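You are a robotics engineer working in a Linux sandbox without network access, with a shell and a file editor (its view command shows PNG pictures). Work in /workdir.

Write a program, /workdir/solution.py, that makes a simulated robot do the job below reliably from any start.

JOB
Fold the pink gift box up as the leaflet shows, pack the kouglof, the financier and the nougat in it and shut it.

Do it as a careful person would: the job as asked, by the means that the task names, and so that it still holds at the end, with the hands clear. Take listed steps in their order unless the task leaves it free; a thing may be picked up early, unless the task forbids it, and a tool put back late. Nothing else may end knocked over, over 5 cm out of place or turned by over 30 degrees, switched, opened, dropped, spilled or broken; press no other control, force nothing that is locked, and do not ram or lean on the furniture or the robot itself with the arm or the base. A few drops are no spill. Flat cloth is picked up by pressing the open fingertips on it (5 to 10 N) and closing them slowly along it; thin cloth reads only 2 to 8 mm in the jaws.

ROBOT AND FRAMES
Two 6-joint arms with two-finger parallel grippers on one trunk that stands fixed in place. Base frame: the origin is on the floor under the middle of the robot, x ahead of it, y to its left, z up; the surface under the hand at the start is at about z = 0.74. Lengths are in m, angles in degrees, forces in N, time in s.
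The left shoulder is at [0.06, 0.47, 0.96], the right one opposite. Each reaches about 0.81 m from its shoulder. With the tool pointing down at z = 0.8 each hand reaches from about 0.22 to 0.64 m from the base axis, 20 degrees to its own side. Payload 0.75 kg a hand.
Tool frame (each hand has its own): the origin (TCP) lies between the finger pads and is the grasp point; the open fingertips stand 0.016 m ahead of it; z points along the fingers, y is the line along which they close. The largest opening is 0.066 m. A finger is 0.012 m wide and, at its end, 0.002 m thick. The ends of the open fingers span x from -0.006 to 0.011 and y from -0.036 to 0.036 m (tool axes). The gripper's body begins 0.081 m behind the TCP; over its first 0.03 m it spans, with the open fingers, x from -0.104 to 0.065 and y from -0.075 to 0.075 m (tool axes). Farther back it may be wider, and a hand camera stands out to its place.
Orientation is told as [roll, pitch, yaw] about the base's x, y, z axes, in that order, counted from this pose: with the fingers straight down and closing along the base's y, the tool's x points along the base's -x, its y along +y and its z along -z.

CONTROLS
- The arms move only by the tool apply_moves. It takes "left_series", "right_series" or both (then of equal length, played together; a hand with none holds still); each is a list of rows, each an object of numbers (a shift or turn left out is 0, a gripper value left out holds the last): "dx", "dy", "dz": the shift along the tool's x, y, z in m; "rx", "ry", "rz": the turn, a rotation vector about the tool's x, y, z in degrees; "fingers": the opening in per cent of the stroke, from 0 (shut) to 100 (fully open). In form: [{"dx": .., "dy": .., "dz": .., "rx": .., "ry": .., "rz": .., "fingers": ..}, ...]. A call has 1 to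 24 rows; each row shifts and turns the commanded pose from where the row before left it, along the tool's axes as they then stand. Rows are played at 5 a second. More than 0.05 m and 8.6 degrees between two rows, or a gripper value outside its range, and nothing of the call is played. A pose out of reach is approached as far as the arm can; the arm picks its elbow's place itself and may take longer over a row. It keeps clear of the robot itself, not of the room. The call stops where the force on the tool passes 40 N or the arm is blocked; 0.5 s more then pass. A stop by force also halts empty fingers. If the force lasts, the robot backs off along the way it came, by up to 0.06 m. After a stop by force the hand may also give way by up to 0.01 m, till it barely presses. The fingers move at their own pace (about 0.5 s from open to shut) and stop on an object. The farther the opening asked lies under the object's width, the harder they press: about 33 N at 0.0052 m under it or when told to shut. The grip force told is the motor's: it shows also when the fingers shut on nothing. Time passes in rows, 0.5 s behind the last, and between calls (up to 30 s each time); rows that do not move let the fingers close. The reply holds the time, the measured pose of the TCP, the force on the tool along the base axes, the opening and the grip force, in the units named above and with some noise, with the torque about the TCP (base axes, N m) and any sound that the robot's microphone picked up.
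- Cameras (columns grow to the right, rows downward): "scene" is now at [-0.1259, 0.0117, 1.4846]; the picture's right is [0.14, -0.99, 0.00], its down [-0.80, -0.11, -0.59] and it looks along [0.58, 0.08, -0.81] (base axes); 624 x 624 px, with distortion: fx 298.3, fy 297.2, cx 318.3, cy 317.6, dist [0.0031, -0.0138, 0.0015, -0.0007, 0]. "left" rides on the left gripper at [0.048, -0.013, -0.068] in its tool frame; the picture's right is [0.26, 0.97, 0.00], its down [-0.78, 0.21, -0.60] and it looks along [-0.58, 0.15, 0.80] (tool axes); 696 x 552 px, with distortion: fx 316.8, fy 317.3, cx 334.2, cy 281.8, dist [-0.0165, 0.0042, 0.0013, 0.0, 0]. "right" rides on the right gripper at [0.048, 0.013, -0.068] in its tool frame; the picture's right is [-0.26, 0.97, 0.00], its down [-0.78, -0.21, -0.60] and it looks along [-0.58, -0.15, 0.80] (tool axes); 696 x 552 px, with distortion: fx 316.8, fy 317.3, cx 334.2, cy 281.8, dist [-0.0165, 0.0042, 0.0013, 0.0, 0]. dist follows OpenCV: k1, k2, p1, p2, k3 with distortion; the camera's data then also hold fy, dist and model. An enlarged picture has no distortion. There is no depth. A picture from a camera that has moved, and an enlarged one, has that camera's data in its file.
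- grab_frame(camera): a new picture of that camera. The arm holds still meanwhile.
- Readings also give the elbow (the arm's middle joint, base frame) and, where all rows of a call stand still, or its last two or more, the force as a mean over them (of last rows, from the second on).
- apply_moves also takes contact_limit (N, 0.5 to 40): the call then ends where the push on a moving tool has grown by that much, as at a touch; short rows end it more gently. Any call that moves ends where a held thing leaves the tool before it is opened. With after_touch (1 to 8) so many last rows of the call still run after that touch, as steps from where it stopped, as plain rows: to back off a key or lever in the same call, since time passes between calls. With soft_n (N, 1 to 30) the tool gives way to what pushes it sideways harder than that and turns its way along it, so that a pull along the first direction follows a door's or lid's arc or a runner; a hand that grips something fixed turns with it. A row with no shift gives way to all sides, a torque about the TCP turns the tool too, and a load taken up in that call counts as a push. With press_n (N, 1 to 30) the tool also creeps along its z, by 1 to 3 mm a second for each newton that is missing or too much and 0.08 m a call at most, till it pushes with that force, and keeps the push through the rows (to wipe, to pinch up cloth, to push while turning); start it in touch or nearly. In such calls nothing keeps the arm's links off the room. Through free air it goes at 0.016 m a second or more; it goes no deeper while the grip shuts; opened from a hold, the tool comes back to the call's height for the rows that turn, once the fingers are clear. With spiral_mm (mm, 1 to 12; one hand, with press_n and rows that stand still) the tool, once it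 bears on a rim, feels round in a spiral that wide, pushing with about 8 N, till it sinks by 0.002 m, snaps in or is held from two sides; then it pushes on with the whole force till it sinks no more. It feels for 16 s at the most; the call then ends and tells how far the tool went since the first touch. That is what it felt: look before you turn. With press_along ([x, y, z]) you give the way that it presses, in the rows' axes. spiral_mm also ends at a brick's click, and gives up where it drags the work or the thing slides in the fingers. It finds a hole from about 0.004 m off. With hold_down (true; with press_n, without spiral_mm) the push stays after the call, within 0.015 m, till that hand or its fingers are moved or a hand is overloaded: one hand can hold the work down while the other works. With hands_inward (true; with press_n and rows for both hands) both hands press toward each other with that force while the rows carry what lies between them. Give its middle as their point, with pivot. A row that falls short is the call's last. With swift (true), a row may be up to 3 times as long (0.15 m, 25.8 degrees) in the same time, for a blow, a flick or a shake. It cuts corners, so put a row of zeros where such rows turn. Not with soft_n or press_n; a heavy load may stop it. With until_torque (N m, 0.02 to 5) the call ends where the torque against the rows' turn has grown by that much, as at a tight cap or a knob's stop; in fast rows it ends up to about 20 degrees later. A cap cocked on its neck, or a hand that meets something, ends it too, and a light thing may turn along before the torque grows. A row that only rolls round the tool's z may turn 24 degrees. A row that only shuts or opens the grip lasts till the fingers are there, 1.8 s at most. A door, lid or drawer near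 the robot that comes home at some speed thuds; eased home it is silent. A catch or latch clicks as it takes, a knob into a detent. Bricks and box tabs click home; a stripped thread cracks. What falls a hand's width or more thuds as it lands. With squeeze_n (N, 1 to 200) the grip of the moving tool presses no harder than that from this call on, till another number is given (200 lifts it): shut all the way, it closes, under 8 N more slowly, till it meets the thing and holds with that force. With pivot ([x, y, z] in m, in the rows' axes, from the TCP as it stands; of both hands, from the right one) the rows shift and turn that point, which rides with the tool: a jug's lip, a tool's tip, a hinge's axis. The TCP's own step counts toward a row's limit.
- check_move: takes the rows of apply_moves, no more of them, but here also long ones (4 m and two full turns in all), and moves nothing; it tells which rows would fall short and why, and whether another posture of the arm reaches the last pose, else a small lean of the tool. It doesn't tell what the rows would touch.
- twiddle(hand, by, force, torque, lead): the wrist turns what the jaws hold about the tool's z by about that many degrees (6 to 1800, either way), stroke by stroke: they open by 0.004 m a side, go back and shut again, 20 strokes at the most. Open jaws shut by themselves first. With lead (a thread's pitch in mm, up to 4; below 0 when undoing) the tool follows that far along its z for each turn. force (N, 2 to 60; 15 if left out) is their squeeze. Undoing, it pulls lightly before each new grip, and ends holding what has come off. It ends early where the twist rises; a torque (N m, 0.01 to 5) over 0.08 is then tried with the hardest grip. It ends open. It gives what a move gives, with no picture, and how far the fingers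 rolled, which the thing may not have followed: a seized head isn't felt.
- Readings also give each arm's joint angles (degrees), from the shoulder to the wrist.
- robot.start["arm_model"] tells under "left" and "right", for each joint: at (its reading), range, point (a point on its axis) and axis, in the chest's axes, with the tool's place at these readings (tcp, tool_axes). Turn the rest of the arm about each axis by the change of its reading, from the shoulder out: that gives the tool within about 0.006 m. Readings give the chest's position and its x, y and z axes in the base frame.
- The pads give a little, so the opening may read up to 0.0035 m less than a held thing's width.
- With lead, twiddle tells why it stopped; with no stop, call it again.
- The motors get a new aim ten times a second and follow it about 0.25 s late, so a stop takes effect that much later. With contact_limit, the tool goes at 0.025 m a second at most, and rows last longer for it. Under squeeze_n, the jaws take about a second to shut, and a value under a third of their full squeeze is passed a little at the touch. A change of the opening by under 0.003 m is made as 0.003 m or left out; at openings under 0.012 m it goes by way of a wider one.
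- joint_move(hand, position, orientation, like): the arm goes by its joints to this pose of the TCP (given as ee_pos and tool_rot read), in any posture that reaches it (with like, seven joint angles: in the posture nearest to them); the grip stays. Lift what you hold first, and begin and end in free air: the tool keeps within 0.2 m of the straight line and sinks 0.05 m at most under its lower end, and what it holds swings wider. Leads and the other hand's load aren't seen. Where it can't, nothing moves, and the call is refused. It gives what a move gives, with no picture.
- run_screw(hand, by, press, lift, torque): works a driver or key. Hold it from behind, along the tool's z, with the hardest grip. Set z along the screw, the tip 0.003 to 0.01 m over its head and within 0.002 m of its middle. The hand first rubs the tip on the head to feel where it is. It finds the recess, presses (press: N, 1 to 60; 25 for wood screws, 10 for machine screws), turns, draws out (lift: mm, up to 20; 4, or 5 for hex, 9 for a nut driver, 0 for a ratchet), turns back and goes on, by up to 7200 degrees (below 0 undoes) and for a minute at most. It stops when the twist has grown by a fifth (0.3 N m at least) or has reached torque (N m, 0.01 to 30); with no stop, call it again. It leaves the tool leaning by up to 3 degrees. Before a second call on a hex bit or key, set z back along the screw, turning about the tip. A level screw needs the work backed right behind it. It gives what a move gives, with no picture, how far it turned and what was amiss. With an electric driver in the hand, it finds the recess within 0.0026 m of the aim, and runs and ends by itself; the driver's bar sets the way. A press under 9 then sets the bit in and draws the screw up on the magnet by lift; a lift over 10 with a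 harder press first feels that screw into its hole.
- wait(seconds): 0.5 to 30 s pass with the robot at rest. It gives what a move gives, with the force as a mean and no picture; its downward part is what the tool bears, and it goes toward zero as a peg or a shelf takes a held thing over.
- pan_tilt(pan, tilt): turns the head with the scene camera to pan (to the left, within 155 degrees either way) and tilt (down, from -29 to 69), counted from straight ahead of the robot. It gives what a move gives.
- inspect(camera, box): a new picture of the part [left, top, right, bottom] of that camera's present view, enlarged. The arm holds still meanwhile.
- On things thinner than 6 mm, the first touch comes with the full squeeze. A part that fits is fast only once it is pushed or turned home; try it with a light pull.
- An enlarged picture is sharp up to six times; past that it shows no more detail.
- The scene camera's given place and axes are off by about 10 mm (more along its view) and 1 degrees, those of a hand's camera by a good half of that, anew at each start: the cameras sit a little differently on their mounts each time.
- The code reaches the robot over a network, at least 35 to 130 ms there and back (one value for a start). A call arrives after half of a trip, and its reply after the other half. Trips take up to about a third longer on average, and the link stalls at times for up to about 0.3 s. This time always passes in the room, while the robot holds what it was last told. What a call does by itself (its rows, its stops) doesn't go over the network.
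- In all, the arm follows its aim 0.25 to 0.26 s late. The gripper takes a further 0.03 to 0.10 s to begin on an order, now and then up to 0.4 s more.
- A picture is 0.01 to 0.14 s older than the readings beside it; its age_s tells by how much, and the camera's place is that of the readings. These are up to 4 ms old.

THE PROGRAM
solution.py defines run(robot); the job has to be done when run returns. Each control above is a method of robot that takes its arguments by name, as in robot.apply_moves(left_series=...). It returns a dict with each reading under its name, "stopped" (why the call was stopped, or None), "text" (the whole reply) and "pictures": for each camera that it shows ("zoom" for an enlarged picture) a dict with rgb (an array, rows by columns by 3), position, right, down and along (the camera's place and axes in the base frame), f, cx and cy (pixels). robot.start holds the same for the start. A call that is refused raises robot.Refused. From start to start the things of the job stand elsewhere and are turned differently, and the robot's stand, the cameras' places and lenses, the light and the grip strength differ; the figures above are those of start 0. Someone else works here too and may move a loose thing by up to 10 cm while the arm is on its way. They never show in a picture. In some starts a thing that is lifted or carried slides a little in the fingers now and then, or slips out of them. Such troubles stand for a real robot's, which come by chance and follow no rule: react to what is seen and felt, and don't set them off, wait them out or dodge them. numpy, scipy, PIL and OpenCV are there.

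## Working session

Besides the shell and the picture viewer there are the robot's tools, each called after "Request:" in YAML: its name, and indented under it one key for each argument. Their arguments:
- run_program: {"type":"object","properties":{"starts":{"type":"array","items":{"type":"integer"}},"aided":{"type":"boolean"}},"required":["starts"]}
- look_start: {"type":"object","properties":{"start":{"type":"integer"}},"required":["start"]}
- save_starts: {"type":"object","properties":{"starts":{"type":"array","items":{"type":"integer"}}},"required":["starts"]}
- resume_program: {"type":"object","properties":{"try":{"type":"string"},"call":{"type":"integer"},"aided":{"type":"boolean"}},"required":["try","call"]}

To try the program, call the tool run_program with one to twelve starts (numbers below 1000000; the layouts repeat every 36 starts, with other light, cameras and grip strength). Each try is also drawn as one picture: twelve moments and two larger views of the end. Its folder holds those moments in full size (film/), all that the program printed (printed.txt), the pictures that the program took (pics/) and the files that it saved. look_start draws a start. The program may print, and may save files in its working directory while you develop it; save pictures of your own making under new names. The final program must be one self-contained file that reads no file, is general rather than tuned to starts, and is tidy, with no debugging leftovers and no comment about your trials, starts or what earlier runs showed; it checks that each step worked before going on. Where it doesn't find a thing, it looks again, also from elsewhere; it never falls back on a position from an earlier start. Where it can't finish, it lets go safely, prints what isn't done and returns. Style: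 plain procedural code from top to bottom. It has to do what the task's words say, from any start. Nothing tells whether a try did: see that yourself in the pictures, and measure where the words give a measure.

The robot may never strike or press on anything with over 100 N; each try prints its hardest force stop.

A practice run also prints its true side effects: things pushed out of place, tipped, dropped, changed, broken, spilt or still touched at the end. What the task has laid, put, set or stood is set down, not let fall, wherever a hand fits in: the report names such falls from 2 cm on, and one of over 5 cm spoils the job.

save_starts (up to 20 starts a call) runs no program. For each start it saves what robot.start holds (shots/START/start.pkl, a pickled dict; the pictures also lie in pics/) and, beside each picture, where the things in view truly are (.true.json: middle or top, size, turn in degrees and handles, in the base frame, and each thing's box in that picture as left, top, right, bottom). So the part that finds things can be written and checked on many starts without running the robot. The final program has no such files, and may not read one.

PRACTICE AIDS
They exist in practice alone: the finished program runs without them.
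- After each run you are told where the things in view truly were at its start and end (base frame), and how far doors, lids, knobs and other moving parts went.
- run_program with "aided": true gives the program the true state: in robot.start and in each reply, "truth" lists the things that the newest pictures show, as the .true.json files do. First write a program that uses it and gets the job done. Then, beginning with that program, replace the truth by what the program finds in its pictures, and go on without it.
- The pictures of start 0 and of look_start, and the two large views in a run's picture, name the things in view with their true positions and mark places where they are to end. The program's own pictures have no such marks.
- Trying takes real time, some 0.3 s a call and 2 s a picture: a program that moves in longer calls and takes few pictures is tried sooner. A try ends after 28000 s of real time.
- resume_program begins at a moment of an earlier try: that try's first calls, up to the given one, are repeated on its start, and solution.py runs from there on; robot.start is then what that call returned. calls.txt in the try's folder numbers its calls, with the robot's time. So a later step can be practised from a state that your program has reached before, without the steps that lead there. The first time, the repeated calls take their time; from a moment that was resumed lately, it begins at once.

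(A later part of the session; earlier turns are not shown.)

```bash
cd /workdir/src; cat mk.sh ex.sh tr.sh dbg.py cy_station.py cz_room.py
```

```text
#!/bin/bash
# mk.sh [-f] | [-r RUNDIR MARK] [python statements]
cd /workdir/src
P="a_base.py b_see.py bz_things.py c_cal.py cy_station.py cz_room.py d_ops.py e_fold.py f_pack.py g_job.py"
if [ "$1" = "-f" ]; then cat $P > ../solution.py; python3 -m py_compile ../solution.py; exit; fi
R="RESUME = None"
if [ "$1" = "-r" ]; then d=$(ls -d /workdir/runs/$2* | head -1); R="RESUME = '$(cat $d/mark_$3.txt)'"; grep "MARK $3 " $d/trace.txt; shift 3; fi
{ cat $P; echo; echo "SOURCE_RUN = '''$(sed -n '/^def run(robot)/,/except Trouble/p' g_job.py | sed '1,2d;$d')'''"; cat dbg.py; echo "$R"; echo "$@"; } > ../solution.py
python3 -m py_compile ../solution.py
#!/bin/bash
# ex.sh RUN MARK file [statements]
cd /workdir/src; ./mk.sh -r $1 $2 "EXP=r'''$(cat $3)'''; $4"; echo "${2#c}"
#!/bin/bash
cd /workdir/runs; d=$(ls -d ${1:-[0-9]}* | tail -1); echo $d; grep -v MARK $d/trace.txt | sed 's/  */ /g; s/stopped in row \([0-9]*\).*limit at/row \1/; s/(the readings.*//' | cut -c1-170


# ---- development aids
import pickle, base64, zlib, time, traceback, inspect as _inspect
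np.set_printoptions(linewidth=200, suppress=True, precision=1)
D = SimpleNamespace(n=0, log=[], views=[], truth={}, last=[], t0=time.time(), shown={}, off=None, stack=[], trace=set(), cheat=False, lines=[], part=0, dry=False, tb=None)
def say(*a): D.lines.append('%4d %s' % (D.n, ' '.join(map(str, a))))
_print = print
def print(*a): say('PRINT', *a); _print('#%d' % D.n, *a)
_call = call
def call(name, **arguments):
    r = _call(name, **arguments); D.n += 1
    if r.get('pictures'):
        D.last = r.get('truth', [])
        for t in D.last: D.truth[t['name'].replace('pink gift box ', '')] = t
    if name == 'apply_moves':
        D.log.append((D.n, list(D.stack), [k[:-7] for k in arguments if k.endswith('_series')], {h: (a.command, a.aim, a.push, a.way.copy(), a.sag.copy(), a.offset.copy(), a.opening) for h, a in state.arms.items()},
                      {k: v for k, v in r.items() if k not in ('pictures', 'truth', 'text')}))
    for l in r['text'].split('\n'):
        if 'heard' in l: say('   ', l[:120])
    if r.get('stopped'): say('    STOP', r['stopped'][:160])
    return r
_as_view = as_view
def as_view(picture, camera):
    p = {**picture, 'rgb': cv2.imencode('.jpg', picture['rgb'][..., ::-1], [cv2.IMWRITE_JPEG_QUALITY, 96, cv2.IMWRITE_JPEG_SAMPLING_FACTOR, cv2.IMWRITE_JPEG_SAMPLING_FACTOR_444])[1]}
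    D.views.append((D.n, camera, p, {k: x for k, x in state.reading.items() if k not in ('pictures', 'truth', 'text')}, dict(getattr(state, 'box', {})), D.last, dict(state.mounts), {h: a.offset for h, a in state.arms.items()}))
    return _as_view(picture, camera)
def dump():
    pickle.dump((D.log, D.views), open('log%02d.pkl' % D.part, 'wb')); D.part += 1; D.log, D.views = [], []
    open('trace.txt', 'w').write('\n'.join(D.lines) + '\n')
def mark(name):
    s = {k: v for k, v in vars(state).items() if k not in ('robot', 'reading', 'shots')}
    if 'overview' in s: s['overview'] = SimpleNamespace(**{**vars(s['overview']), 'rgb': np.zeros((624, 1, 1), 'u1'), 'colours': None})
    open('mark_%s.txt' % name, 'w').write(base64.b64encode(zlib.compress(pickle.dumps((D.n, s, D.off, name)))).decode())
    say('MARK', name, 'call', D.n, 'clock', state.reading.get('clock'), 'real %.0f' % (time.time() - D.t0))
def restore(robot):
    D.n, s, D.off, name = pickle.loads(zlib.decompress(base64.b64decode(RESUME)))
    vars(state).update(s); state.robot = robot; state.shots = []; state.reading = robot.start
    if 'left_ee_pos' not in robot.start: call('wait', seconds=0.5)
    return name
NAMES = {'front wall': 'front', 'back wall': 'back', 'tuck flap': 'flap'}
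for _s in ('left', 'right'): NAMES.update({_s + ' outer wall': _s + ' outer', _s + ' wall top': _s + ' top', _s + ' inner wall': _s + ' inner', _s + ' lid wing': _s + ' wing'})
def truth_box(last=None, box=None):
    b = dict(box if box is not None else state.box); last = D.last if last is None else last
    for t in last:
        n = t['name'].replace('pink gift box ', '')
        if n == 'pink gift box': b['x'], b['y'], b['yaw'], b['tilt'] = t['centre'][0] * 1000, t['centre'][1] * 1000, t['yaw'], t['tilt']
        if 'now' in t and NAMES.get(n, n) in PANELS: b[NAMES.get(n, n)] = t['now']
    return b
def abbr(h): return ''.join(w[0] for w in h.split()) if ' ' in h else h
def short(b):
    ch = [h for h in HINGES if abs(D.shown.get(h, 0) - b[h]) > 2.5]; D.shown.update({h: b[h] for h in ch})
    return '(%.0f %.0f %.0f%s) ' % (b['x'], b['y'], b['yaw'], ' tilt %s' % b['tilt'] if b.get('tilt') else '') + ' '.join('%s %.0f' % (abbr(h), b[h]) for h in ch)
def tips():
    B = turn(Z, state.box['yaw']); out = []
    for h, a in state.arms.items():
        if a.aim[0][2] < TABLE + 230:
            p = actual(h)[0]; f = lambda v: '%.0f %.0f %.0f' % tuple(B.T @ v)
            out.append('%s[%s e %s F %s g%.0f]' % (h[0], f(p - at(0, 0, 0)), f(p - a.aim[0]), f(force(h)), gap(h)))
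    return ' '.join(out)
def peek(tag):
    if D.truth: close_up(np.vstack(corners(state.box)), 40); D.tb = truth_box(box=D.tb)
    say('   ', tag, short(D.tb) if D.truth else '', tips())
_look = look
def look(loose=None):
    _look(loose); b = state.box
    if not D.truth: return say('    look', short(b), 'q %.2f' % state.support)
    t = D.tb = truth_box(box=D.tb)
    if D.off is None: D.off = place() - place(t)
    e = place() - place(t) - D.off
    fresh = truth_box(box={})
    bad = [h for h in HINGES if h in fresh and abs(b[h] - t[h]) > (5 if h in (loose or ()) else 9)]
    if loose or bad or spread_of(e) > 7 or state.support < 0.7:
        say('    look', short(t), '| q %.2f' % state.support, 'E %s' % e if spread_of(e) > 7 else '', *['%s %.0f!%.0f' % (abbr(h), b[h], t[h]) for h in bad])
    if D.cheat:
        b.update({h: t[h] for h in bad if abs(b[h] - t[h]) > 10})
        if spread_of(e) > 18: b.update(zip(('x', 'y', 'yaw'), place(t) + D.off))
MN = ['q1', 'q2', 'q3', 'q4', 'q5', 'q6', 'plat', 'table', 'things', 'other', 'box']
def note(hand, what, keys, cloud, tips, limit):
    m = np.min([margins(hand, k, cloud, tips) for k in keys], axis=0)
    bad = ' '.join('%s %.0f' % (n, v) for n, v in zip(MN, m) if v < limit)
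    if bad: say('    plan', hand[0], what, '|', bad)
_easiest = easiest
def easiest(hand, plan, *choices, **o):
    best = _easiest(hand, plan, *choices, **o); keys = plan(*best); cloud = box_points(o.get('folds'), o.get('ignore', ()))
    note(hand, str(best).replace(' ', ''), keys[:2] if o.get('moving') else keys, cloud, 22, 5)
    if o.get('moving'): note(hand, 'moving', keys[2:], None, 22, 5)
    return best
_play = play
def play(paths, **o):
    caller = _inspect.stack(0)[1].function
    if caller == 'travel':
        for h, rows in paths.items(): note(h, 'travel', rows, box_points(), 0, -1)
    _play(paths, **o)
    if caller == 'move' and D.stack and D.stack[-1] in D.trace and _inspect.stack(0)[2].function == D.stack[-1]: (wall(next(iter(paths)), 'L') if D.stack[-1] in ('crease_top', 'roll_over', 'click_home') else 0, D.stack[-1] in ('crease_top', 'roll_over', 'click_home')) [1] or peek('L%d' % (_inspect.stack(0)[2].lineno - globals()['_' + D.stack[-1]].__code__.co_firstlineno))
_rest = rest
def rest(seconds): _rest(seconds); D.dry or peek('peak')
def wrapped(name):
    f = globals()['_' + name] = globals()[name]
    def g(*a, **k):
        D.dry or D.stack or mark('c%d' % D.n) or D.lines.pop()
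        say('  ' * len(D.stack) + name, *[np.round(x) if isinstance(x, np.ndarray) else x for x in a[:3] if isinstance(x, (str, int, np.ndarray))]); D.stack.append(name)
        try: return f(*a, **k)
        finally: D.stack.pop()
    globals()[name] = g
for _n in 'calibrate slide carry tip_up lift_lid overfold_back fold_front fold_ear raise_side square_walls crease_top roll_over click_home bend_wing pinch_wing bend_flap pack shut_lid press_lid withdraw'.split(): wrapped(_n)
_press = press
def press(hand, *a): _press(hand, *a); say('    pressed', tips())
_grip = grip
def grip(hand, n): _grip(hand, n); say('    grip', tips())
_find_cake = find_cake
def find_cake(name):
    c = _find_cake(name); t = D.truth.get(name)
    say('    cake', name, 'q %.2f' % c.quality, np.round(c.foot[:2]), c.yaw, t and (t['centre'], t['yaw'], t['tilt'])); return c
STAGES = [l.strip() for l in SOURCE_RUN.split('\n')]
def run(robot):
    try:
        first = 0
        if RESUME: restore(robot); first = state.stage
        if EXP:
            try: exec(EXP, globals())
            finally: _print('\n'.join(l[5:] for l in D.lines if 'MARK' not in l)[-QUIET:])
            return
        for i in range(first, min(len(STAGES), LAST)):
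            state.stage, state.robot = i, robot
            if i: say('==', i, STAGES[i]); D.dry or (mark('s%d' % i), dump())
            exec(STAGES[i], globals(), {'robot': robot})
        print('END', state.reading.get('clock'), 'real %.0f' % (time.time() - D.t0))
    except Trouble as trouble:
        print('NOT DONE stage', state.stage, trouble); D.dry or withdraw()
    except Exception:
        print(traceback.format_exc()[-700:])
    finally: D.dry or (mark('end'), dump())
LAST, EXP, QUIET = 99, None, 1
def wall(hand, tag=''):
    close_up(np.vstack(corners(state.box)), 40); t = D.tb = truth_box(box=D.tb); o, p, i = [t[hand + n] for n in (' outer', ' top', ' inner')]
    say(tag, '%.1f %.1f %.1f' % (o, p, i), 'tab %.1f %.1f' % tuple(chain_point((58.1, o), (6.9, p), (58.3, i)) * (-1, 1) + (0, 1.5)), 'ears %.0f %.0f' % (t[hand + ' front ear'], t[hand + ' back ear']), re.search(hand[0] + r'\[.*?\]|$', tips())[0])


# ---------------------------------------------------------------- room for the box

def place(box=None):
    return vec(*[(box or state.box)[name] for name in ("x", "y", "yaw")])


def spread_of(change):
    """How far a change of place moves the box's ends."""
    return np.hypot(*change[:2]) + 2.5 * abs(change[2])


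def clearances(places):
    """For each place, how far the low parts of the box would be from the other things."""
    points = border({**state.box, "x": 0, "y": 0, "yaw": 0}, 2000 * Z)[0][::2]
    low = points[points[:, 2] < TABLE + 28] @ (1, 1j, 0)
    places = np.asarray(places)
    moved = low * np.exp(1j * np.radians(places[:, 2:])) + places @ [[1], [1j], [0]]
    ground = cKDTree(state.obstacles[state.obstacles[:, 2] < TABLE + 10, :2])
    return np.minimum(ground.query(np.dstack([moved.real, moved.imag]), distance_upper_bound=30)[0].min(1), 30)


def station(wish, weights, brink=65):
    """The place (x, y, yaw) nearest to the wished one at which the box lies clear of the other things.

    Its middle keeps `brink` behind where the blank first lay, since the table may end there.
    """
    changes = np.array(list(itertools.product(range(-40, 61, 10), range(-80, 221, 10), range(-15, 16, 5))))
    places = wish + changes
    costs = (np.linalg.norm(changes * weights, axis=1) + 30 * np.maximum(16 - clearances(places), 0)
             + 5 * np.maximum(min(wish[0], state.front_edge + brink) - places[:, 0], 0))
    return places[np.argmin(costs)]


def route(goal):
    """Places along a short way from the box's present place to `goal` that passes the other things."""
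    start, routes = place(), []
    least = min(14, clearances([start])[0])
    for dx, dy, share in itertools.product((0, -25, 25, -50, 50), (0, -25, 25, -50, 50, 90), (0.5, 0.1, 0.9)):
        via = start + (goal - start) * (0.5, 0.5, share) + (dx, dy, 0)
        way = np.r_[np.linspace(start, via, 7), np.linspace(via, goal, 7)[1:]]
        cost = np.hypot(dx, dy) + 20 * abs(share - 0.5) + 15 * np.sum(np.maximum(least - clearances(way), 0))
        routes.append((cost, len(routes), way))
    return min(routes)[2]


def carried(waypoint, start, end):
    """A waypoint as it moves with the box from one place to another."""
    rotation = turn(Z, end[2] - start[2])
    return key(vec(*end[:2], 0) + rotation @ (waypoint.pose[0] - (*start[:2], 0)), rotation @ waypoint.pose[1],
               waypoint.opening, waypoint.push)


# ---------------------------------------------------------------- room for the hands

HAND_BLOCKS = np.array([((-34, -75, -116), (27, 75, -97)), ((-108, -21, -151), (-34, 21, -112)),
                        ((28, -23, -100), (66, 23, -60)), ((-35, -35, -250), (35, 35, -116)),
                        ((-25, -30, -97), (22, 30, -60))], float)
HAND_POINTS = np.concatenate([list(itertools.product(*[np.linspace(a, b, 2 + int((b - a) / 22)) for a, b in zip(*block)]))
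                              for block in HAND_BLOCKS] + [[(0, 0, -depth) for depth in range(20, 60, 10)]])
PLATFORM = vec(170, 833)  # the front and the top of the robot's stand


def panel_points(number, panel, spacing=9):
    outline = panel.outline[:, :2].astype(np.float32)
    grid = itertools.product(*[np.arange(low + 4, high, spacing) for low, high in zip(outline.min(0), outline.max(0))])
    inside = [(u, v, CARD / 2) for u, v in grid if cv2.pointPolygonTest(outline, (float(u), float(v)), False) > 0]
    return np.array(inside + list(BORDER_POINT[BORDER_PANEL == number]))


PANEL_POINTS = {name: panel_points(number, panel) for number, (name, panel) in enumerate(PANELS.items())}


def box_points(folds=None, ignore=()):
    placed = placements({**state.box, **(folds or {})})
    return np.concatenate([PANEL_POINTS[name] @ axes.T + shift for name, (axes, shift) in placed.items()
                           if name not in ignore])


def hand_points(pose):
    return pose[0] + HAND_POINTS @ pose[1].T


def distance_to_hand(waypoint, points, tips=0):
    """How near the points come to the hand, leaving out the fingers' last `tips` mm."""
    local = (points - waypoint.pose[0]) @ waypoint.pose[1]
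    local = local[np.sum((local + 120 * Z) ** 2, axis=1) < 170 ** 2]
    depth, opening = -local[:, 2], OPEN if waypoint.opening is None else waypoint.opening
    taper = np.clip(depth, 0, 71)
    fingers = np.column_stack([np.abs(local[:, 0] + taper / 20) - TIP_HALF_WIDTH - 0.31 * taper,
                               np.abs(np.abs(local[:, 1]) - opening / 2 - 1 - taper / 5) - 1 - taper / 5,
                               np.maximum(tips - depth, depth - 97)])
    outside = np.concatenate([np.maximum(HAND_BLOCKS[:4, :1] - local, local - HAND_BLOCKS[:4, 1:]), [fingers]])
    return np.min(np.linalg.norm(np.maximum(outside, 0), axis=2) + np.minimum(outside.max(2), 0), initial=40)


def distance_to_cake(waypoint, points):
    """How near the points come to a cake in the fingers."""
    if not state.carrying:
        return np.inf
    apart = points - waypoint.pose[0]
    return np.maximum(np.hypot(*apart.T[:2]) - 34, np.abs(apart[:, 2] - 7) - 12).min()


def margins(hand, waypoint, cloud, tips):
    """What is left to the joints' limits and to all that the hand might hit; 15 is ample."""
    q = np.nan_to_num(inverse(hand, waypoint.pose) - state.arms[hand].offset, nan=-200)
    body = hand_points(waypoint.pose)
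    other = hand_points(state.arms["left" if hand == "right" else "right"].aim)
    room = np.r_[np.minimum(q - JOINT_LOW, JOINT_HIGH - q) * (1, 2, 1, 1, 1, 1),
                 np.maximum(body[:, 0] - PLATFORM[0], body[:, 2] - PLATFORM[1]).min() - 8,
                 body[:, 2].min() - TABLE - 5,
                 distance_to_hand(waypoint, state.obstacles, tips) - 6]
    if cloud is None:
        return room
    return np.r_[room, distance_to_hand(waypoint, other) - 12,
                 min(distance_to_hand(waypoint, cloud, tips) * 1.2, distance_to_cake(waypoint, cloud))]


def strain(hand, waypoints, cloud, tips=22):
    """Zero for waypoints with ample room; it grows as they come near a limit or a thing."""
    least = np.min([margins(hand, waypoint, cloud, tips) for waypoint in waypoints], axis=0)
    jumps = np.diff([inverse(hand, waypoint.pose) for waypoint in waypoints], axis=0)
    return (np.sum(np.maximum(15 - least, 0) ** 2)
            + 1000 * (np.any(least[:6] < (0, 0, 0, 40, 6, 0)) or np.any(np.abs(jumps) > 140)))


def easiest(hand, plan, *choices, ignore=(), folds=None, moving=False):
    """The choices for which plan(*choices) gives the waypoints with the most room; earlier ones are preferred.

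    With `moving`, the box goes along with the hand from the second waypoint on.
    """
    def cost(waypoints):
        if moving:
            return strain(hand, waypoints[:2], cloud) + strain(hand, waypoints[2:], None)
        return strain(hand, waypoints, cloud)

    cloud = box_points(folds, ignore)
    options = list(itertools.product(*choices))
    strains = [cost(plan(*option)) + 8 * rank / len(options) for rank, option in enumerate(options)]
    return options[int(np.argmin(strains))]


def travel(hand, goal):
    """Go to a waypoint through free air, over or around whatever is in the way."""
    start, cloud, routes = here(hand), box_points(), []
    for rise, toward, bow in ((0, 0, 0), (0, 40, 0), (0, 0, 60), (0, 0, 120), (40, 0, 0), (40, 0, 100), (50, 50, 0),
                              (100, 0, 0), (100, 100, 0), (150, 60, 0), (170, 170, 0), (230, 0, 0)):
        top = max(start.pose[0][2], goal.pose[0][2]) + rise
        way = [key(k.pose[0] + Z * (top - k.pose[0][2]) * (rise > 0) + vec(-0.3, 0.4 * HANDS[hand], 0) * toward
                   * (k.pose[0][0] > 300), k.pose[1], goal.opening) for k in (start, goal)]
        if bow:
            point, axes = forward(hand, np.nan_to_num(inverse(hand, way[0].pose) + inverse(hand, way[1].pose)) / 2)
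            way.insert(1, key((point[0] - bow, point[1], top), axes, goal.opening))
        if all(reachable(hand, k.pose) for k in (*way, goal)):
            rows = [row for a, b in zip([start] + way, way + [goal]) for row in joint_rows(hand, a, b)] or [goal]
            routes.append((strain(hand, rows, cloud, 0) + 2 * len(rows), len(routes), rows))
    if not routes:
        raise Trouble("the %s arm does not reach %s" % (hand, np.round(goal.pose[0])))
    play({hand: min(routes)[2]})
```

```bash
cd /workdir/src; cat b_see.py; ls /workdir/dev /workdir/src/old; nproc; free -g
```

```text
# ---------------------------------------------------------------- box model

def panel_table():
    """Each panel's parent, a point on its hinge, the way it points and its outline, on the flat blank."""
    def mirrored(half):
        return half + [(-u, v) for u, v in reversed(half)]

    panels = {
        "floor": (None, (0, 0), (0, 1), mirrored([(108.2, -51.5), (108.2, 51.5)])),
        "front": ("floor", (0, -51.5), (0, -1),
                  mirrored([(4, -98.6), (9, -102.5), (11, -108.8), (105.3, -108.8), (105.3, -51.5)])),
        "back": ("floor", (0, 51.5), (0, 1), mirrored([(105.3, 51.5), (105.3, 109.3)])),
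        "lid": ("back", (0, 109.3), (0, 1), mirrored([(97.3, 109.3), (97.3, 209)])),
        "flap": ("lid", (0, 209), (0, 1),
                 mirrored([(92.2, 209), (92.2, 238), (89.5, 249), (82, 257.5), (70, 260.8)])),
    }
    ear = [(105.3, 54.3), (148.5, 54.3), (152.5, 58), (152.5, 91), (127.3, 105.2), (105.3, 106.7)]
    wing = [(97.3, 111.5), (105, 113), (117, 119.5), (130, 132.5), (145.7, 154.5), (145.7, 185.5), (97.3, 202)]
    for side, s in (("left", -1), ("right", 1)):
        for name, parent, hinge, outline in (
                ("front ear", "front", 105.3, [(u, -v) for u, v in reversed(ear)]),
                ("back ear", "back", 105.3, ear),
                ("wing", "lid", 97.3, wing),
                ("outer", "floor", 108.2, [(108.2, -52.5), (166.3, -52.5), (166.3, 52.5), (108.2, 52.5)]),
                ("top", side + " outer", 166.3, [(166.3, -48.5), (173.2, -48.5), (173.2, 48.5), (166.3, 48.5)]),
                ("inner", side + " top", 173.2, [(173.2, -48.3), (229, -46), (229, -9.5), (231.5, -9.5),
                                                 (231.5, 9.5), (229, 9.5), (229, 46), (173.2, 48.3)])):
            panels[side + " " + name] = (parent, (s * hinge, 0), (s, 0), [(s * u, v) for u, v in outline[::s]])
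    return {name: SimpleNamespace(parent=parent, hinge=vec(*hinge, CARD / 2), outward=vec(*outward, 0),
                                  outline=np.array([(u, v, CARD / 2) for u, v in outline]))
            for name, (parent, hinge, outward, outline) in panels.items()}


PANELS = panel_table()
HINGES = list(PANELS)[1:]


def placements(box):
    """For each panel, the rotation and shift that take it from the flat blank into the room."""
    placed = {"floor": (turn(Z, box["yaw"]), vec(box["x"], box["y"], TABLE))}
    for name in HINGES:
        panel = PANELS[name]
        axes, shift = placed[panel.parent]
        fold = turn(vec(panel.outward[1], -panel.outward[0], 0), box[name])
        placed[name] = axes @ fold, shift + axes @ (panel.hinge - fold @ panel.hinge)
    return placed


def flat_box(x, y, yaw):
    return {"x": x, "y": y, "yaw": yaw, **dict.fromkeys(HINGES, 0.0)}


def corners(box):
    return [PANELS[name].outline @ axes.T + shift for name, (axes, shift) in placements(box).items()]


def at(u, v, z):
    """A point of the box frame, in the room."""
    return vec(state.box["x"], state.box["y"], TABLE) + along(u, v, z)


def along(u, v, z):
    """A direction of the box frame, in the room."""
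    return turn(Z, state.box["yaw"]) @ vec(u, v, z)


def silhouette(outlines, shape):
    mask = np.zeros(shape[:2], np.uint8)
    for outline in outlines:
        cv2.fillPoly(mask, [np.round(outline * 8).astype(np.int32)], 1, shift=3)
    return mask


PANEL_MAPS = np.array([silhouette([2 * panel.outline[:, :2] + 540], (1080, 1080)) for panel in PANELS.values()], bool)


def on_panel(number, points):
    """Whether points of the flat blank lie on a panel."""
    cells = np.clip(np.round(2 * points[..., :2] + 540), 0, 1079).astype(int)
    return PANEL_MAPS[number, cells[..., 1], cells[..., 0]]


def border_samples(spacing=5.0):
    """Points on the panels' borders: their panel's number, place and outward direction on the flat blank."""
    samples = []
    for number, panel in enumerate(PANELS.values()):
        for a, b in zip(panel.outline, np.roll(panel.outline, -1, axis=0)):
            count, normal = int(np.linalg.norm(b - a) / spacing), unit(np.cross(b - a, Z))
            normal *= -1 if on_panel(number, (a + b) / 2 + normal) else 1
            samples += [(number, *(a + (b - a) * (i + 0.5) / count), *normal) for i in range(count)]
    samples = np.array(samples)
    return samples[:, 0].astype(int), samples[:, 1:4], samples[:, 4:]


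BORDER_PANEL, BORDER_POINT, BORDER_NORMAL = border_samples()
BORDER_CUT = ~np.any([on_panel(number, BORDER_POINT + BORDER_NORMAL) for number in range(len(PANELS))], axis=0)


def stacked(box):
    return [np.array(part) for part in zip(*placements(box).values())]


def border(box, eye, chosen=slice(None)):
    """Border points on the faces that look toward `eye`, with the outward direction and the face's normal at each."""
    axes, shifts = (part[BORDER_PANEL[chosen]] for part in stacked(box))
    points = np.einsum("nij,nj->ni", axes, BORDER_POINT[chosen]) + shifts
    faces = axes[:, :, 2] * np.sign(np.sum((eye - points) * axes[:, :, 2], axis=1, keepdims=True))
    return points + faces * CARD / 2, np.einsum("nij,nj->ni", axes, BORDER_NORMAL[chosen]), faces


def first_hit(box, eye, points):
    """The share of the way from the eye to each point at which the line of sight meets the card."""
    axes, shifts = stacked(box)
    origins, rays = np.einsum("pi,pij->pj", eye - shifts, axes)[:, None], (points - eye) @ axes
    shares = (CARD / 2 - origins[..., 2]) / (rays[..., 2] + 1e-9)
    hits = on_panel(np.arange(len(axes))[:, None], origins + rays * shares[..., None])
    return np.where(hits, shares, np.inf).min(0)


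# ---------------------------------------------------------------- pictures

def colour_maps(rgb):
    """For each pixel: how surely it is the card's pink, and whether it is the robot's grey."""
    red, green, blue = np.moveaxis(np.log(rgb + 8), -1, 0)
    tint = blue - green + 0.75 * (red - green)
    wood = tint[(rgb[..., 0] > 0.6 * np.percentile(rgb[..., 0], 90)) & (tint > -0.28)]
    contrast = np.clip((262 - rgb[..., 1]) / 45, 0.3, 1)
    level = (np.percentile(wood, 12) + 0.02) * contrast if wood.size else 0
    grey = (red - blue < np.interp(rgb[..., 0], (70, 130), (0.36, 0.05))) & (rgb[..., 1] < 215)
    return np.dstack([np.clip((tint - level - 0.05 * contrast) / (0.13 * contrast), 0, 1) * ~grey, grey]).astype(np.float32)


def as_view(picture, camera):
    """A picture with its lens and told place; for a hand's camera also its place in the tool."""
    left, _, right = np.linalg.svd(np.array([picture["right"], picture["down"], picture["along"]]).T)
    rgb = cv2.GaussianBlur(picture["rgb"].astype(np.float32), (0, 0), 0.7)
    view = SimpleNamespace(camera=camera, rgb=rgb, colours=colour_maps(rgb), told=(1000 * np.array(picture["position"]), left @ right),
                           focal=vec(picture["f"], picture.get("fy", picture["f"])),
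                           centre=vec(picture["cx"], picture["cy"]), dist=picture.get("dist", [0] * 5))
    if camera in HANDS:
        point, axes = read_pose(camera)
        view.joints = read_joints(camera)
        view.told = axes.T @ (view.told[0] - point), axes.T @ view.told[1]
    view.pose = camera_pose(view)
    return view


def camera_pose(view, mount=None, offset=None):
    mount = state.mounts[view.camera] if mount is None else mount
    point, axes = view.told[0] + view.told[1] @ mount[3:], view.told[1] @ turn(mount[:3], 1)
    if view.camera not in HANDS:
        return point, axes
    tips, tool = forward(view.camera, view.joints + (state.arms[view.camera].offset if offset is None else offset))
    return tips + tool @ point, tool @ axes


def project(view, points, pose=None):
    origin, axes = pose or view.pose
    local = (points - origin) @ axes
    x, y = np.moveaxis(np.clip(local[..., :2] / np.maximum(local[..., 2:], 1), -1.8, 1.8), -1, 0)
    k1, k2, p1, p2, k3 = view.dist
    r2 = np.minimum(x * x + y * y, 2.4)
    gain = 1 + k1 * r2 + k2 * r2 ** 2 + k3 * r2 ** 3
    return view.centre + view.focal * np.stack([x * gain + 2 * p1 * x * y + p2 * (r2 + 2 * x * x),
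                                                y * gain + p1 * (r2 + 2 * y * y) + 2 * p2 * x * y], -1)


def sample(image, pixels):
    pixels = pixels.astype(np.float32)
    return cv2.remap(image, pixels[..., 0], pixels[..., 1], cv2.INTER_LINEAR, borderMode=cv2.BORDER_CONSTANT)


def photograph(camera):
    return as_view(call("grab_frame", camera=camera)["pictures"][camera], camera)


def close_up(points, margin=25):
    """An enlarged picture of the head camera that holds these points."""
    pixels = project(state.overview, np.asarray(points))
    low, high = pixels.min(0), pixels.max(0)
    size = state.overview.rgb.shape[0]
    half = int(min(max(52, (high - low).max() / 2 + margin / 3), size / 2 - 1))
    u, v = np.clip((low + high) / 2, half, size - half).astype(int).tolist()
    reply = call("inspect", camera="scene", box=[u - half, v - half, u + half, v + half])
    return as_view(reply["pictures"]["zoom"], "scene")


def search(view, box, reach, turns, cell=4.0):
    """The shift and turn on the table that lay the box's silhouette best on the pink in a picture."""
    eye, size = view.pose[0], int(310 / cell)
    span = int(reach / cell) + size
    grid = np.arange(-span, span + 1) * cell
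    gx, gy = np.meshgrid(box["x"] + grid, box["y"] + grid)
    pixels = project(view, np.dstack([gx, gy, np.full_like(gx, TABLE + CARD)]))
    score = sample(2 * view.colours[..., 0] + view.colours[..., 1] - 1, pixels)
    found = []
    for yaw in box["yaw"] + np.asarray(turns):
        shadows = [eye[:2] + (c[:, :2] - eye[:2]) * (eye[2] - TABLE - CARD) / (eye[2] - c[:, 2:])
                   for c in corners({**box, "yaw": yaw})]
        inside = silhouette([(s - (box["x"], box["y"])) / cell + size for s in shadows], (2 * size + 1,) * 2)
        around = cv2.dilate(inside, np.ones((13, 13), np.uint8))
        template = 2 * inside.astype(np.float32) - around
        _, best, _, (i, j) = cv2.minMaxLoc(cv2.matchTemplate(score, template, cv2.TM_CCORR))
        found.append((best / around.sum(), grid[i + size], grid[j + size], yaw))
    quality, dx, dy, yaw = max(found)
    return {**box, "x": box["x"] + dx, "y": box["y"] + dy, "yaw": yaw}, quality


def expected_edges(view, box, pose=None):
    """Where the pink should be seen to end, at the table or at a cut face: sample numbers, pixels and normals."""
    pose = pose or view.pose
    points, outward, faces = border(box, pose[0])
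    sight = (pose[0] - points) / np.linalg.norm(pose[0] - points, axis=1, keepdims=True)
    across = np.cross(sight, np.cross(outward, faces))
    across *= np.sign(np.sum(across * outward, axis=1, keepdims=True)) / np.linalg.norm(across, axis=1, keepdims=True)
    inner, near, far = first_hit(box, pose[0], np.r_[points - 2 * outward, points + 3 * across, points + 6 * across]).reshape(3, -1)
    cut_face = BORDER_CUT & (np.sum(outward * sight, axis=1) > 0.45) & (near > 1)
    chosen = np.flatnonzero((inner > 1) & (np.sum(faces * sight, axis=1) > 0.12) & (cut_face | np.isinf(near) & np.isinf(far)))
    pixels = project(view, points[chosen], pose)
    tangents = project(view, (points + np.cross(outward, faces))[chosen], pose) - pixels
    normals = tangents[:, ::-1] * (1, -1) / (np.linalg.norm(tangents, axis=1, keepdims=True) + 1e-9)
    normals *= np.sign(np.sum(normals * (project(view, (points + across)[chosen], pose) - pixels), axis=1, keepdims=True))
    return chosen, pixels, normals


def edge_profiles(view, pixels, normals, reach):
    """Offsets along the normals, how clearly the pink ends at each, and whether the robot is in the way there."""
    offsets = np.arange(-reach - 3, reach + 3.1, 0.5)
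    if not len(pixels):
        return offsets[6:-6], *np.zeros((2, 0, len(offsets) - 12))
    pink, grey = np.moveaxis(sample(view.colours, pixels[:, None] + normals[:, None] * offsets[:, None]), -1, 0)
    hidden = np.minimum(grey[:, 9:-3], grey[:, 12:])
    strength = (pink[:, :-12] + pink[:, 3:-9] + pink[:, 5:-7] - pink[:, 7:-5] - 2 * pink[:, 9:-3]) / 3
    return offsets[6:-6], np.maximum(strength, 0) * (1 - hidden), hidden


def find_edges(view, box, reach, pose=None):
    """Where the pink ends near its expected edges: sample numbers, pixels and normals."""
    chosen, pixels, normals = expected_edges(view, box, pose)
    offsets, strength, _ = edge_profiles(view, pixels, normals, reach)
    best = np.argmax(strength - 0.3 * np.abs(offsets) / reach, axis=1)
    weights = np.maximum(strength - 0.3, 0) ** 2 * (np.abs(offsets - offsets[best, None]) < 2.2)
    found = weights.max(1) > 0.02
    shifts = weights[found] @ offsets / weights[found].sum(1)
    return chosen[found], pixels[found] + normals[found] * shifts[:, None], normals[found]


def agreement(view, box, reach=2):
    """The expected edges that the picture bears out, less a share of those that it belies."""
    _, strength, hidden = edge_profiles(view, *expected_edges(view, box)[1:], reach)
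    return np.sum(strength.max(1, initial=0) - 0.35 * (1 - hidden.max(1, initial=0)))


def edge_errors(view, box, edges, pose=None):
    pose = pose or view.pose
    chosen, pixels, normals = edges
    return np.sum((project(view, border(box, pose[0], chosen)[0], pose) - pixels) * normals, axis=1)


def robust_fit(errors, spread, noise, guess=0):
    """Parameters, near zero by `spread`, that make the errors small; outliers count little."""
    def residuals(x):
        e = errors(x * spread) / noise
        return np.r_[np.sign(e) * np.sqrt(np.log1p(e * e)), x]

    return least_squares(residuals, guess / spread, max_nfev=10, xtol=1e-3).x * spread


def fit_box(view, box, spreads, reaches=(14, 7, 4, 3)):
    """Fit the named entries of the box to a picture; also tell which border samples agree."""
    names, spread, start = list(spreads), vec(*spreads.values()), dict(box)

    def changed(x):
        return {**start, **{name: start[name] + d for name, d in zip(names, x)}}

    x = np.zeros(len(names))
    for reach in reaches:
        edges = find_edges(view, changed(x), reach)
        if len(edges[0]) < 12:
            return start, []
        x = robust_fit(lambda x: edge_errors(view, changed(x), edges), spread, max(1.0, reach / 4), x)
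    return changed(x), edges[0][np.abs(edge_errors(view, changed(x), edges)) < 1.5]


def read_box(view, box, loose):
    """The box as a picture shows it.  The hinges named in `loose` may be anywhere within their ranges."""
    spreads = {"x": 6, "y": 6, "yaw": 3, **{name: 1.5 for name in HINGES if abs(box[name]) > 1.5}}
    box = fit_box(view, box, {"x": 6, "y": 6, "yaw": 3}, (14, 7))[0]
    for name, (low, high) in loose.items():
        box = max(({**box, name: angle} for angle in np.arange(low, high + 1, 1.5)),
                  key=lambda b: agreement(view, b) - abs(b[name] - box[name]) / 40)
    return fit_box(view, box, {**spreads, **dict.fromkeys(loose, 4)}, (8, 4, 3))


def fit_camera(view, box, reaches):
    """The camera's pose as the flat blank's outline tells it, and the edges that tell so."""
    pose = view.pose
    for reach in reaches:
        edges = find_edges(view, box, reach, pose)
        if len(edges[0]) < 30:
            return None

        def changed(x, start=pose):
            return start[0] + x[3:], start[1] @ turn(x[:3], 1)

        pose = changed(robust_fit(lambda x: edge_errors(view, box, edges, changed(x)), vec(3, 3, 3, 15, 15, 15),
                                  max(0.7, reach / 5)))
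    good = np.abs(edge_errors(view, box, edges, pose)) < 1.5
    return tuple(part[good] for part in edges) if good.sum() > max(30, 0.6 * len(good)) else None
/workdir/dev:
b_see_old.py
cal1.py
col.py
d_ops_old.py
e1.py
e2.py
e3.py
e4.py
e5.py
e6.py
ex.py
id1.py
id2.py
id3.py
id4.py
kin.py
last.sh
lib0.py
mk.sh
mont.py
rect.py
top.py
vis0.py

/workdir/src/old:
a_base.py
b_see.py
bz_things.py
c_cal.py
chk.py
cz_room.py
d_ops.py
data.py
data2.py
dbg.py
dry.py
e_fold.py
f_pack.py
fmap.py
lay.py
o1.py
o2.py
o3.py
o4.py
o5.py
o6.py
off.py
remark.py
smap.py
t1.py
t10.py
t11.py
t12.py
t13.py
t14.py
t15.py
t16.py
t17.py
t18.py
t19.py
t2.py
t20.py
t3.py
t4.py
t5.py
t6.py
t7.py
t8.py
t9.py
v1.py
v2.py
v3.py
v4.py
v5.py
v6.py
v7.py
2
               total        used        free      shared  buff/cache   available
Mem:               3           0           3           0           0           3
Swap:              0           0           0
```

```bash
cd /workdir/src; ./tr.sh 074 | tail -32; cat /tmp/x0.py 2>/dev/null; for s in 8 10; do grep -v MARK ../runs/071_start$s/trace.txt | sed 's/  */ /g' | grep -A14 'crease_top' | cut -c1-150 | head -50; done
```

```text
074_start8
 413 crease_top right
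 418 L 90.0 1.4 40.0 tab 38.7 110.2 ears 90 90 r[109 -7 68 e -2 -1 2 F 3 -2 2 g0]
 423 L 91.8 9.6 41.1 tab 49.4 101.8 ears 109 102 r[105 -7 67 e -5 -0 -0 F 8 -3 10 g0]
 425 L 94.1 15.6 40.9 tab 57.3 94.6 ears 149 128 r[101 -7 67 e -6 -0 -0 F 14 -3 17 g0]
 427 L 94.0 51.0 40.7 tab 67.7 57.6 ears 147 126 r[98 -7 65 e -8 -0 -2 F 10 1 17 g0]
 429 L 93.8 69.0 31.4 tab 67.0 47.2 ears 145 124 r[96 -7 63 e -7 -0 -3 F 7 -0 21 g0]
 431 L 93.6 81.7 9.6 tab 68.6 55.1 ears 141 125 r[96 -7 61 e -5 -0 -2 F 7 -3 23 g0]
 433 L 93.7 76.7 19.9 tab 67.9 50.2 ears 143 125 r[96 -7 61 e -5 0 0 F 9 -7 29 g0]
 435 peak (321 109 -80) front 84 back 82 lid -27 flap 20 lbe -21 li 19 rfe 143 rbe 125 ro 94 rt 77 ri 20 l[-69 -11 4 e -4 -1 0 F -3 -3 28 g0] r[96 -6 61 e -5 0 0 F 9 -6 2
 437 L 53.7 43.4 32.9 tab 3.9 99.8 ears 88 86 r[116 -4 95 e -2 3 -8 F -5 2 -1 g0]
 438 look (321 109 -80) front 81 rfe 88 rbe 86 ro 54 rt 43 ri 33 | q 0.97 rt 37!43
 438 roll_over right
 445 STOP stopped in row 6 (right hand): the held thing left the tool; the commanded pose is now the measured one
 447 L 91.0 78.8 76.5 tab 31.2 7.4 ears 96 96 r[98 -3 32 e -1 4 6 F 9 -4 6 g22]
 449 L 89.3 77.7 91.4 tab 17.7 4.0 ears 90 89 r[102 -2 31 e -3 4 4 F -1 0 1 g14]
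 451 L 89.0 77.5 92.2 tab 17.1 4.0 ears 89 89 r[103 -2 29 e -2 4 3 F -5 5 23 g14]
 453 L 56.5 44.4 57.2 tab 23.3 78.5 ears 88 86 r[106 -8 77 e 1 -1 -6 F -0 -2 -2 g26]
 453 click_home right
 457 L 53.2 44.7 73.6 tab 23.8 63.5 ears 90 88 r[101 -6 62 e -1 1 1 F -2 2 22 g0]
 459 L 52.1 44.1 55.6 tab 16.4 81.8 ears 86 86 r[107 -8 99 e -1 -1 -3 F -4 3 -1 g0]
 460 look (322 109 -80) ri 56 | q 0.90 rt 88!44 ri 92!56
 461 52.1 44.1 55.6 tab 16.4 81.8 ears 86 86 r[107 -9 99 e -1 -1 -3 F -4 3 -1 g0]
hand='right'
def roll2(low):
    o,t,i=[state.box[hand+n] for n in(' outer',' top',' inner')]
    def plan(w):
        def pushed(o,t,i,reach,e,opening=None,clear=0,n=3):
            tip=chain_point((58.1,o),(6.9,t),(reach,i))+polar(1.5+clear,o+t+i-90)
            return w(tip,e,opening or (1-tip[0])/sin(e),-1,polar(n,o+t+i+90)-(0 if opening else 4,0))
        return [pushed(o,t,i,40,48,40,12,0),pushed(o+15,t+5,i+8,38,48,44,0,2),pushed(70,t+8,i+14,35,50,50),pushed(90,12,i+20,32,52,56),pushed(90,12,78,30,55,44),
            pushed(90,12,92,28,58),pushed(90,12,108,28,64),pushed(90,12,123,30,73),pushed(90,12,136,32,82),w((1.5,low),90,21,1,(-2,0))]
    w=side_frame(hand,plan); keys=plan(w)
    arrive(hand,keys[0],50,0)
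    move(hand,*keys[1:],step=5,angle=4); wall(hand)
    return w
 413 crease_top right
 418 L14 (321 109 -80) rfe 89 rbe 89 ro 88 l[-69 -11 4 e -4 -1 0 F -3 -3 28 g0] r[109 -6 69 e -2 0 1 F 4 -2 1 g0]
 420 L16 (321 109 -80) ri 43 l[-69 -11 4 e -4 -1 0 F -3 -3 29 g0] r[107 -9 68 e -3 -3 -0 F 3 -1 6 g0]
 422 L16 (321 109 -80) rfe 132 rbe 113 ro 93 rt 12 l[-69 -11 4 e -4 -1 0 F -2 -3 28 g0] r[103 -9 67 e -5 -3 -1 F 11 -0 11 g0]
 424 L16 (321 109 -80) rfe 144 rbe 123 rt 20 l[-69 -11 4 e -4 -1 0 F -3 -3 28 g0] r[101 -9 67 e -5 -3 -1 F 11 -1 16 g0]
 426 L16 (321 109 -80) rfe 112 rbe 102 rt 70 ri 40 l[-69 -11 4 e -4 -1 0 F -4 -3 29 g0] r[98 -9 63 e -5 -2 -2 F 5 -0 18 g0]
 428 L16 (321 109 -80) rfe 108 rt 82 ri 26 l[-69 -11 4 e -4 -1 0 F -2 -3 28 g0] r[98 -9 61 e -4 -2 -1 F 4 -1 22 g0]
 430 peak (321 109 -80) rfe 103 rbe 100 rt 85 l[-69 -11 4 e -4 -1 0 F -2 -3 28 g0] r[98 -9 61 e -4 -2 -2 F 4 -2 22 g0]
 432 L19 (321 109 -80) rfe 86 rbe 86 ro 52 rt 49 ri 37 l[-69 -11 4 e -4 -1 0 F -3 -3 29 g0] r[117 -5 99 e -1 2 -4 F -4 3 -1 g0]
 433 look (321 109 -80) | q 0.96 
 433 roll_over right
 438 L15 (321 109 -80) rfe 90 rbe 90 ro 90 rt 83 ri 74 l[-69 -11 4 e -4 -1 0 F -3 -4 29 g0] r[95 -1 14 e -0 6 3 F 7 -4 4 g28]
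 439 STOP stopped in row 9 (right hand): the held thing left the tool; the commanded pose is now the measured one
 441 L16 (321 109 -81) rt 74 ri 106 l[-69 -11 4 e -4 -0 0 F -2 -2 26 g0] r[105 -1 14 e 0 6 2 F 2 -3 9 g8]
 443 L18 (321 109 -81) l[-69 -11 4 e -4 -0 0 F -2 -1 27 g0] r[106 -4 75 e 1 3 -8 F -1 -1 -2 g26]
--
 518 crease_top left
 522 L14 (327 108 -96) lbe 89 lo 87 l[-110 -6 70 e 1 0 1 F -2 -1 -0 g0] r[57 -5 3 e 6 -0 -2 F 1 0 21 g0]
 524 L16 (327 108 -96) lo 90 l[-107 -8 69 e 3 -2 0 F -3 2 7 g0] r[57 -5 3 e 6 -0 -2 F 0 2 21 g0]
 526 L16 (327 108 -96) lbe 94 lt 12 l[-105 -9 69 e 3 -2 1 F -10 3 12 g0] r[57 -5 3 e 6 -0 -2 F 2 -0 21 g0]
 528 L16 (327 108 -96) lfe 98 lbe 98 lt 19 l[-104 -8 68 e 2 -2 1 F -10 1 11 g0] r[57 -5 3 e 6 -0 -2 F -0 0 21 g0]
 530 L16 (327 108 -96) lt 56 l[-100 -8 66 e 2 -1 0 F -4 1 18 g0] r[57 -5 3 e 6 -0 -2 F 1 1 22 g0]
 532 L16 (327 108 -96) lfe 91 lbe 89 lt 96 l[-101 -8 61 e 1 -1 -1 F -2 -1 19 g0] r[56 -5 3 e 6 -0 -2 F -0 0 21 g0]
 534 peak (327 108 -96) l[-100 -8 61 e 1 -1 -1 F -2 -1 19 g0] r[56 -5 3 e 6 -0 -2 F 3 0 20 g0]
 536 L19 (327 108 -96) lo 51 lt 57 l[-120 -5 102 e -1 2 -0 F 2 2 -1 g0] r[57 -5 3 e 6 -0 -2 F 3 -0 20 g0]
 537 look (327 108 -96) | q 0.89 
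 537 roll_over left
 542 L15 (327 108 -96) lo 90 lt 91 li 70 l[-96 -3 13 e -1 4 2 F -4 -0 3 g26] r[57 -5 3 e 6 -0 -2 F 2 0 20 g0]
 544 L16 (327 108 -96) lt 71 li 109 l[-105 -2 14 e 0 4 2 F 1 0 3 g8] r[57 -5 3 e 6 -0 -2 F 2 0 21 g0]
 546 L18 (327 108 -96) l[-108 -4 81 e -3 3 -1 F 0 -1 -2 g26] r[57 -5 3 e 6 -0 -2 F 1 1 20 g0]
 546 click_home left
--
 553 crease_top left
 560 L14 (327 108 -96) l[-110 -8 70 e 1 -1 2 F 0 -1 -2 g0] r[56 -5 3 e 6 -0 -2 F 2 0 20 g0]
 562 L16 (327 108 -96) l[-104 -15 67 e 6 -9 -2 F -1 0 1 g0] r[56 -5 3 e 6 -0 -2 F 1 1 21 g0]
 564 L16 (327 108 -96) l[-103 -17 65 e 5 -10 -3 F -10 0 10 g0] r[57 -5 3 e 6 -0 -2 F 2 0 20 g0]
 566 L16 (327 108 -96) l[-102 -17 64 e 4 -10 -3 F -12 -5 10 g0] r[57 -5 3 e 6 -0 -2 F 2 2 20 g0]
 568 L16 (327 108 -96) l[-102 -16 63 e 1 -10 -2 F -7 -6 21 g0] r[57 -5 3 e 6 -0 -2 F 0 1 20 g0]
 570 L16 (327 108 -96) l[-102 -16 63 e -1 -9 1 F -6 -12 32 g0] r[57 -5 3 e 6 -0 -2 F 0 1 20 g0]
 572 STOP stopped in row 1 (left hand): the force on the tool passed its limit at 41 N (the readings are from after the stop); the commanded pose is n
 572 PRINT While locking the left wall: a move was stopped: stopped in row 1 (left hand): the force on the tool passed its limit at 41 N (the readings
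 572 withdraw
 578 look (327 108 -96) | q 0.94 
 586 pressed r[56 -5 3 e 5 -0 -1 F 2 0 22 g0]
 587 crease_top left
 594 L14 (327 108 -96) l[-109 -6 69 e 2 1 1 F -1 -0 -0 g0] r[56 -5 3 e 5 -0 -1 F 4 -1 21 g0]
 596 L16 (327 108 -96) l[-104 -13 66 e 6 -7 -3 F 0 0 1 g0] r[56 -5 3 e 5 -0 -1 F 4 -1 21 g0]
 598 L16 (327 108 -96) l[-103 -14 65 e 5 -7 -3 F -10 1 10 g0] r[56 -5 3 e 5 -0 -2 F 3 -1 22 g0]
 600 L16 (327 108 -96) l[-103 -14 64 e 3 -7 -3 F -11 -2 10 g0] r[56 -5 3 e 5 -0 -2 F 4 -0 21 g0]
 602 L16 (327 108 -96) l[-102 -14 63 e 1 -7 -2 F -9 -6 23 g0] r[56 -5 3 e 5 -0 -2 F 3 -1 20 g0]
 363 crease_top right
 369 L14 (335 114 -80) rbe 89 ro 89 l[-70 -12 4 e -4 -2 -0 F -2 -0 24 g0] r[111 -7 66 e 1 -3 -2 F 3 -2 2 g0]
 371 L16 (335 114 -80) rt 6 l[-70 -12 4 e -4 -2 -0 F -3 -1 27 g0] r[109 -8 65 e -1 -4 -2 F 6 0 7 g0]
 373 L16 (335 114 -80) rfe 113 rbe 96 rt 11 l[-70 -12 3 e -5 -2 -0 F -3 0 24 g0] r[107 -8 65 e -0 -4 -2 F 12 0 14 g0]
 375 L16 (335 114 -80) rt 53 l[-70 -12 3 e -5 -2 -0 F -4 0 26 g0] r[103 -8 64 e -2 -4 -3 F 8 2 17 g0]
 377 L16 (335 114 -80) rfe 109 rt 70 l[-70 -12 3 e -5 -2 -0 F -3 -0 25 g0] r[102 -8 63 e -1 -4 -2 F 5 1 22 g0]
 379 L16 (335 114 -80) rfe 105 rt 78 l[-70 -12 3 e -5 -2 -0 F -3 -0 24 g0] r[102 -7 62 e 0 -3 1 F 6 -3 28 g0]
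 381 peak (335 114 -80) rfe 100 rt 87 l[-70 -12 3 e -4 -2 -0 F -3 0 25 g0] r[102 -8 61 e 0 -4 -0 F 5 -1 27 g0]
 383 L19 (335 114 -80) rfe 91 rbe 81 ro 52 rt 50 l[-70 -12 4 e -4 -2 -0 F -4 -1 26 g0] r[120 -10 91 e 1 -6 -10 F -3 4 -1 g0]
 384 look (335 114 -80) | q 0.83 rt 59!50
 384 roll_over right
 392 L15 (335 114 -80) rbe 90 ro 90 rt 78 ri 82 l[-70 -12 4 e -4 -2 -0 F -3 -1 25 g0] r[95 -7 16 e -1 0 4 F 8 -4 5 g27]
 393 STOP stopped in row 3 (right hand): the held thing left the tool; the commanded pose is now the measured one
 395 L16 (335 114 -80) rt 70 ri 110 l[-70 -12 3 e -4 -2 -0 F -5 -2 30 g0] r[104 -6 14 e -1 1 3 F -5 4 2 g8]
 397 L18 (335 114 -80) l[-70 -12 3 e -4 -2 -0 F -5 -3 32 g0] r[103 -8 84 e -2 -2 1 F 0 0 -2 g26]
--
 427 crease_top right
 434 L14 (341 119 -79) l[-69 -12 3 e -4 -2 -0 F -1 -2 23 g0] r[106 -8 74 e -5 -2 6 F 3 -3 2 g0]
 436 L16 (341 119 -79) l[-69 -12 3 e -4 -2 -0 F -2 -2 24 g0] r[99 -20 67 e -11 -13 -1 F -0 1 1 g0]
 438 L16 (341 119 -79) rbe 95 ro 56 ri 67 l[-69 -12 3 e -4 -2 -0 F -2 -3 23 g0] r[93 -25 66 e -15 -18 -2 F 3 2 7 g0]
 440 L16 (341 119 -79) rbe 106 ro 60 l[-69 -12 3 e -4 -2 -0 F -1 -2 22 g0] r[88 -25 64 e -18 -18 -3 F 2 1 8 g0]
 442 L16 (341 119 -79) l[-69 -12 3 e -4 -2 -0 F -1 -2 21 g0] r[86 -25 63 e -17 -18 -3 F 0 -2 16 g0]
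 444 L16 (341 119 -79) back 86 rbe 108 rt 47 ri 72 l[-69 -12 3 e -4 -2 -0 F -1 -2 22 g0] r[86 -25 61 e -16 -18 -2 F 1 -5 20 g0]
 446 peak (341 119 -79) l[-69 -12 3 e -4 -2 -0 F -1 -2 23 g0] r[85 -25 61 e -16 -18 -2 F 1 -5 20 g0]
 448 L19 (341 119 -79) rbe 83 ro 52 ri 64 l[-69 -12 3 e -4 -2 -0 F -1 -1 23 g0] r[120 -5 101 e 1 2 -1 F -3 4 -1 g0]
 449 look (341 119 -79) | q 0.80 
 449 roll_over right
 456 L15 (341 119 -79) rbe 89 ro 90 rt 70 ri 88 l[-69 -12 3 e -4 -2 -0 F -1 -1 24 g0] r[94 -5 14 e -2 2 3 F 7 -3 3 g29]
 457 STOP stopped in row 9 (right hand): the held thing left the tool; the commanded pose is now the measured one
 459 L16 (342 119 -79) rt 73 ri 107 l[-69 -12 3 e -4 -2 -0 F -1 -1 25 g0] r[104 -8 8 e -1 -1 -3 F -4 3 2 g8]
 461 L18 (342 119 -79) l[-69 -12 3 e -4 -2 -0 F -1 -1 25 g0] r[106 -7 76 e 2 -1 -6 F 0 1 -2 g26]
--
 534 crease_top left
 540 L14 (332 109 -96) lo 86 l[-113 -6 71 e -2 0 3 F -1 -0 -2 g0] r[55 -4 5 e 4 1 0 F 2 -1 23 g0]
 542 L16 (332 109 -96) lo 90 l[-107 -9 70 e 3 -2 2 F -1 3 6 g0] r[55 -4 5 e 4 1 0 F 2 -2 23 g0]
 544 L16 (332 109 -96) lt 10 l[-106 -9 70 e 2 -2 2 F -6 3 11 g0] r[55 -4 5 e 4 1 0 F 3 -1 23 g0]
 546 L16 (332 109 -96) lbe 93 lt 13 li 50 l[-105 -9 69 e 1 -2 2 F -8 1 9 g0] r[55 -4 5 e 4 1 0 F 1 -0 23 g0]
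 548 L16 (332 109 -96) lt 33 li 55 l[-102 -9 67 e 1 -2 2 F -5 -2 21 g0] r[55 -4 5 e 4 1 0 F 1 -1 22 g0]
 550 L16 (332 109 -96) lbe 89 lo 87 lt 91 li 38 l[-101 -9 61 e 0 -2 -1 F 0 -1 18 g0] r[55 -4 5 e 4 1 0 F 0 0 23 g0]
 552 peak (332 109 -96) lt 96 l[-100 -9 61 e 1 -2 -2 F 1 1 16 g0] r[55 -4 5 e 4 1 0 F 1 -2 22 g0]
 554 L19 (332 109 -96) lfe 89 lt 55 li 42 l[-121 -6 102 e -3 1 -0 F 2 3 -1 g0] r[55 -4 5 e 4 1 0 F 2 -1 23 g0]
 555 look (332 109 -96) | q 0.70 lo 53!88 rbe 79!89
 555 roll_over left
 563 L15 (333 109 -96) lt 91 li 69 l[-97 -4 14 e -2 3 2 F -3 -1 4 g27] r[55 -4 5 e 4 1 0 F 1 -2 23 g0]
 565 L16 (333 109 -96) lo 90 lt 69 li 111 l[-106 -4 14 e -1 3 3 F -1 -1 4 g8] r[55 -4 5 e 4 1 0 F 2 -1 24 g0]
 567 L18 (333 109 -96) l[-108 -6 81 e -3 1 -1 F -0 -0 -3 g26] r[55 -4 5 e 4 1 0 F 2 -1 23 g0]
 567 click_home left
--
 575 crease_top left
 581 L14 (333 109 -96) l[-111 -7 70 e -0 -0 2 F -1 -2 -1 g0] r[55 -4 5 e 4 1 0 F 1 -1 23 g0]
```

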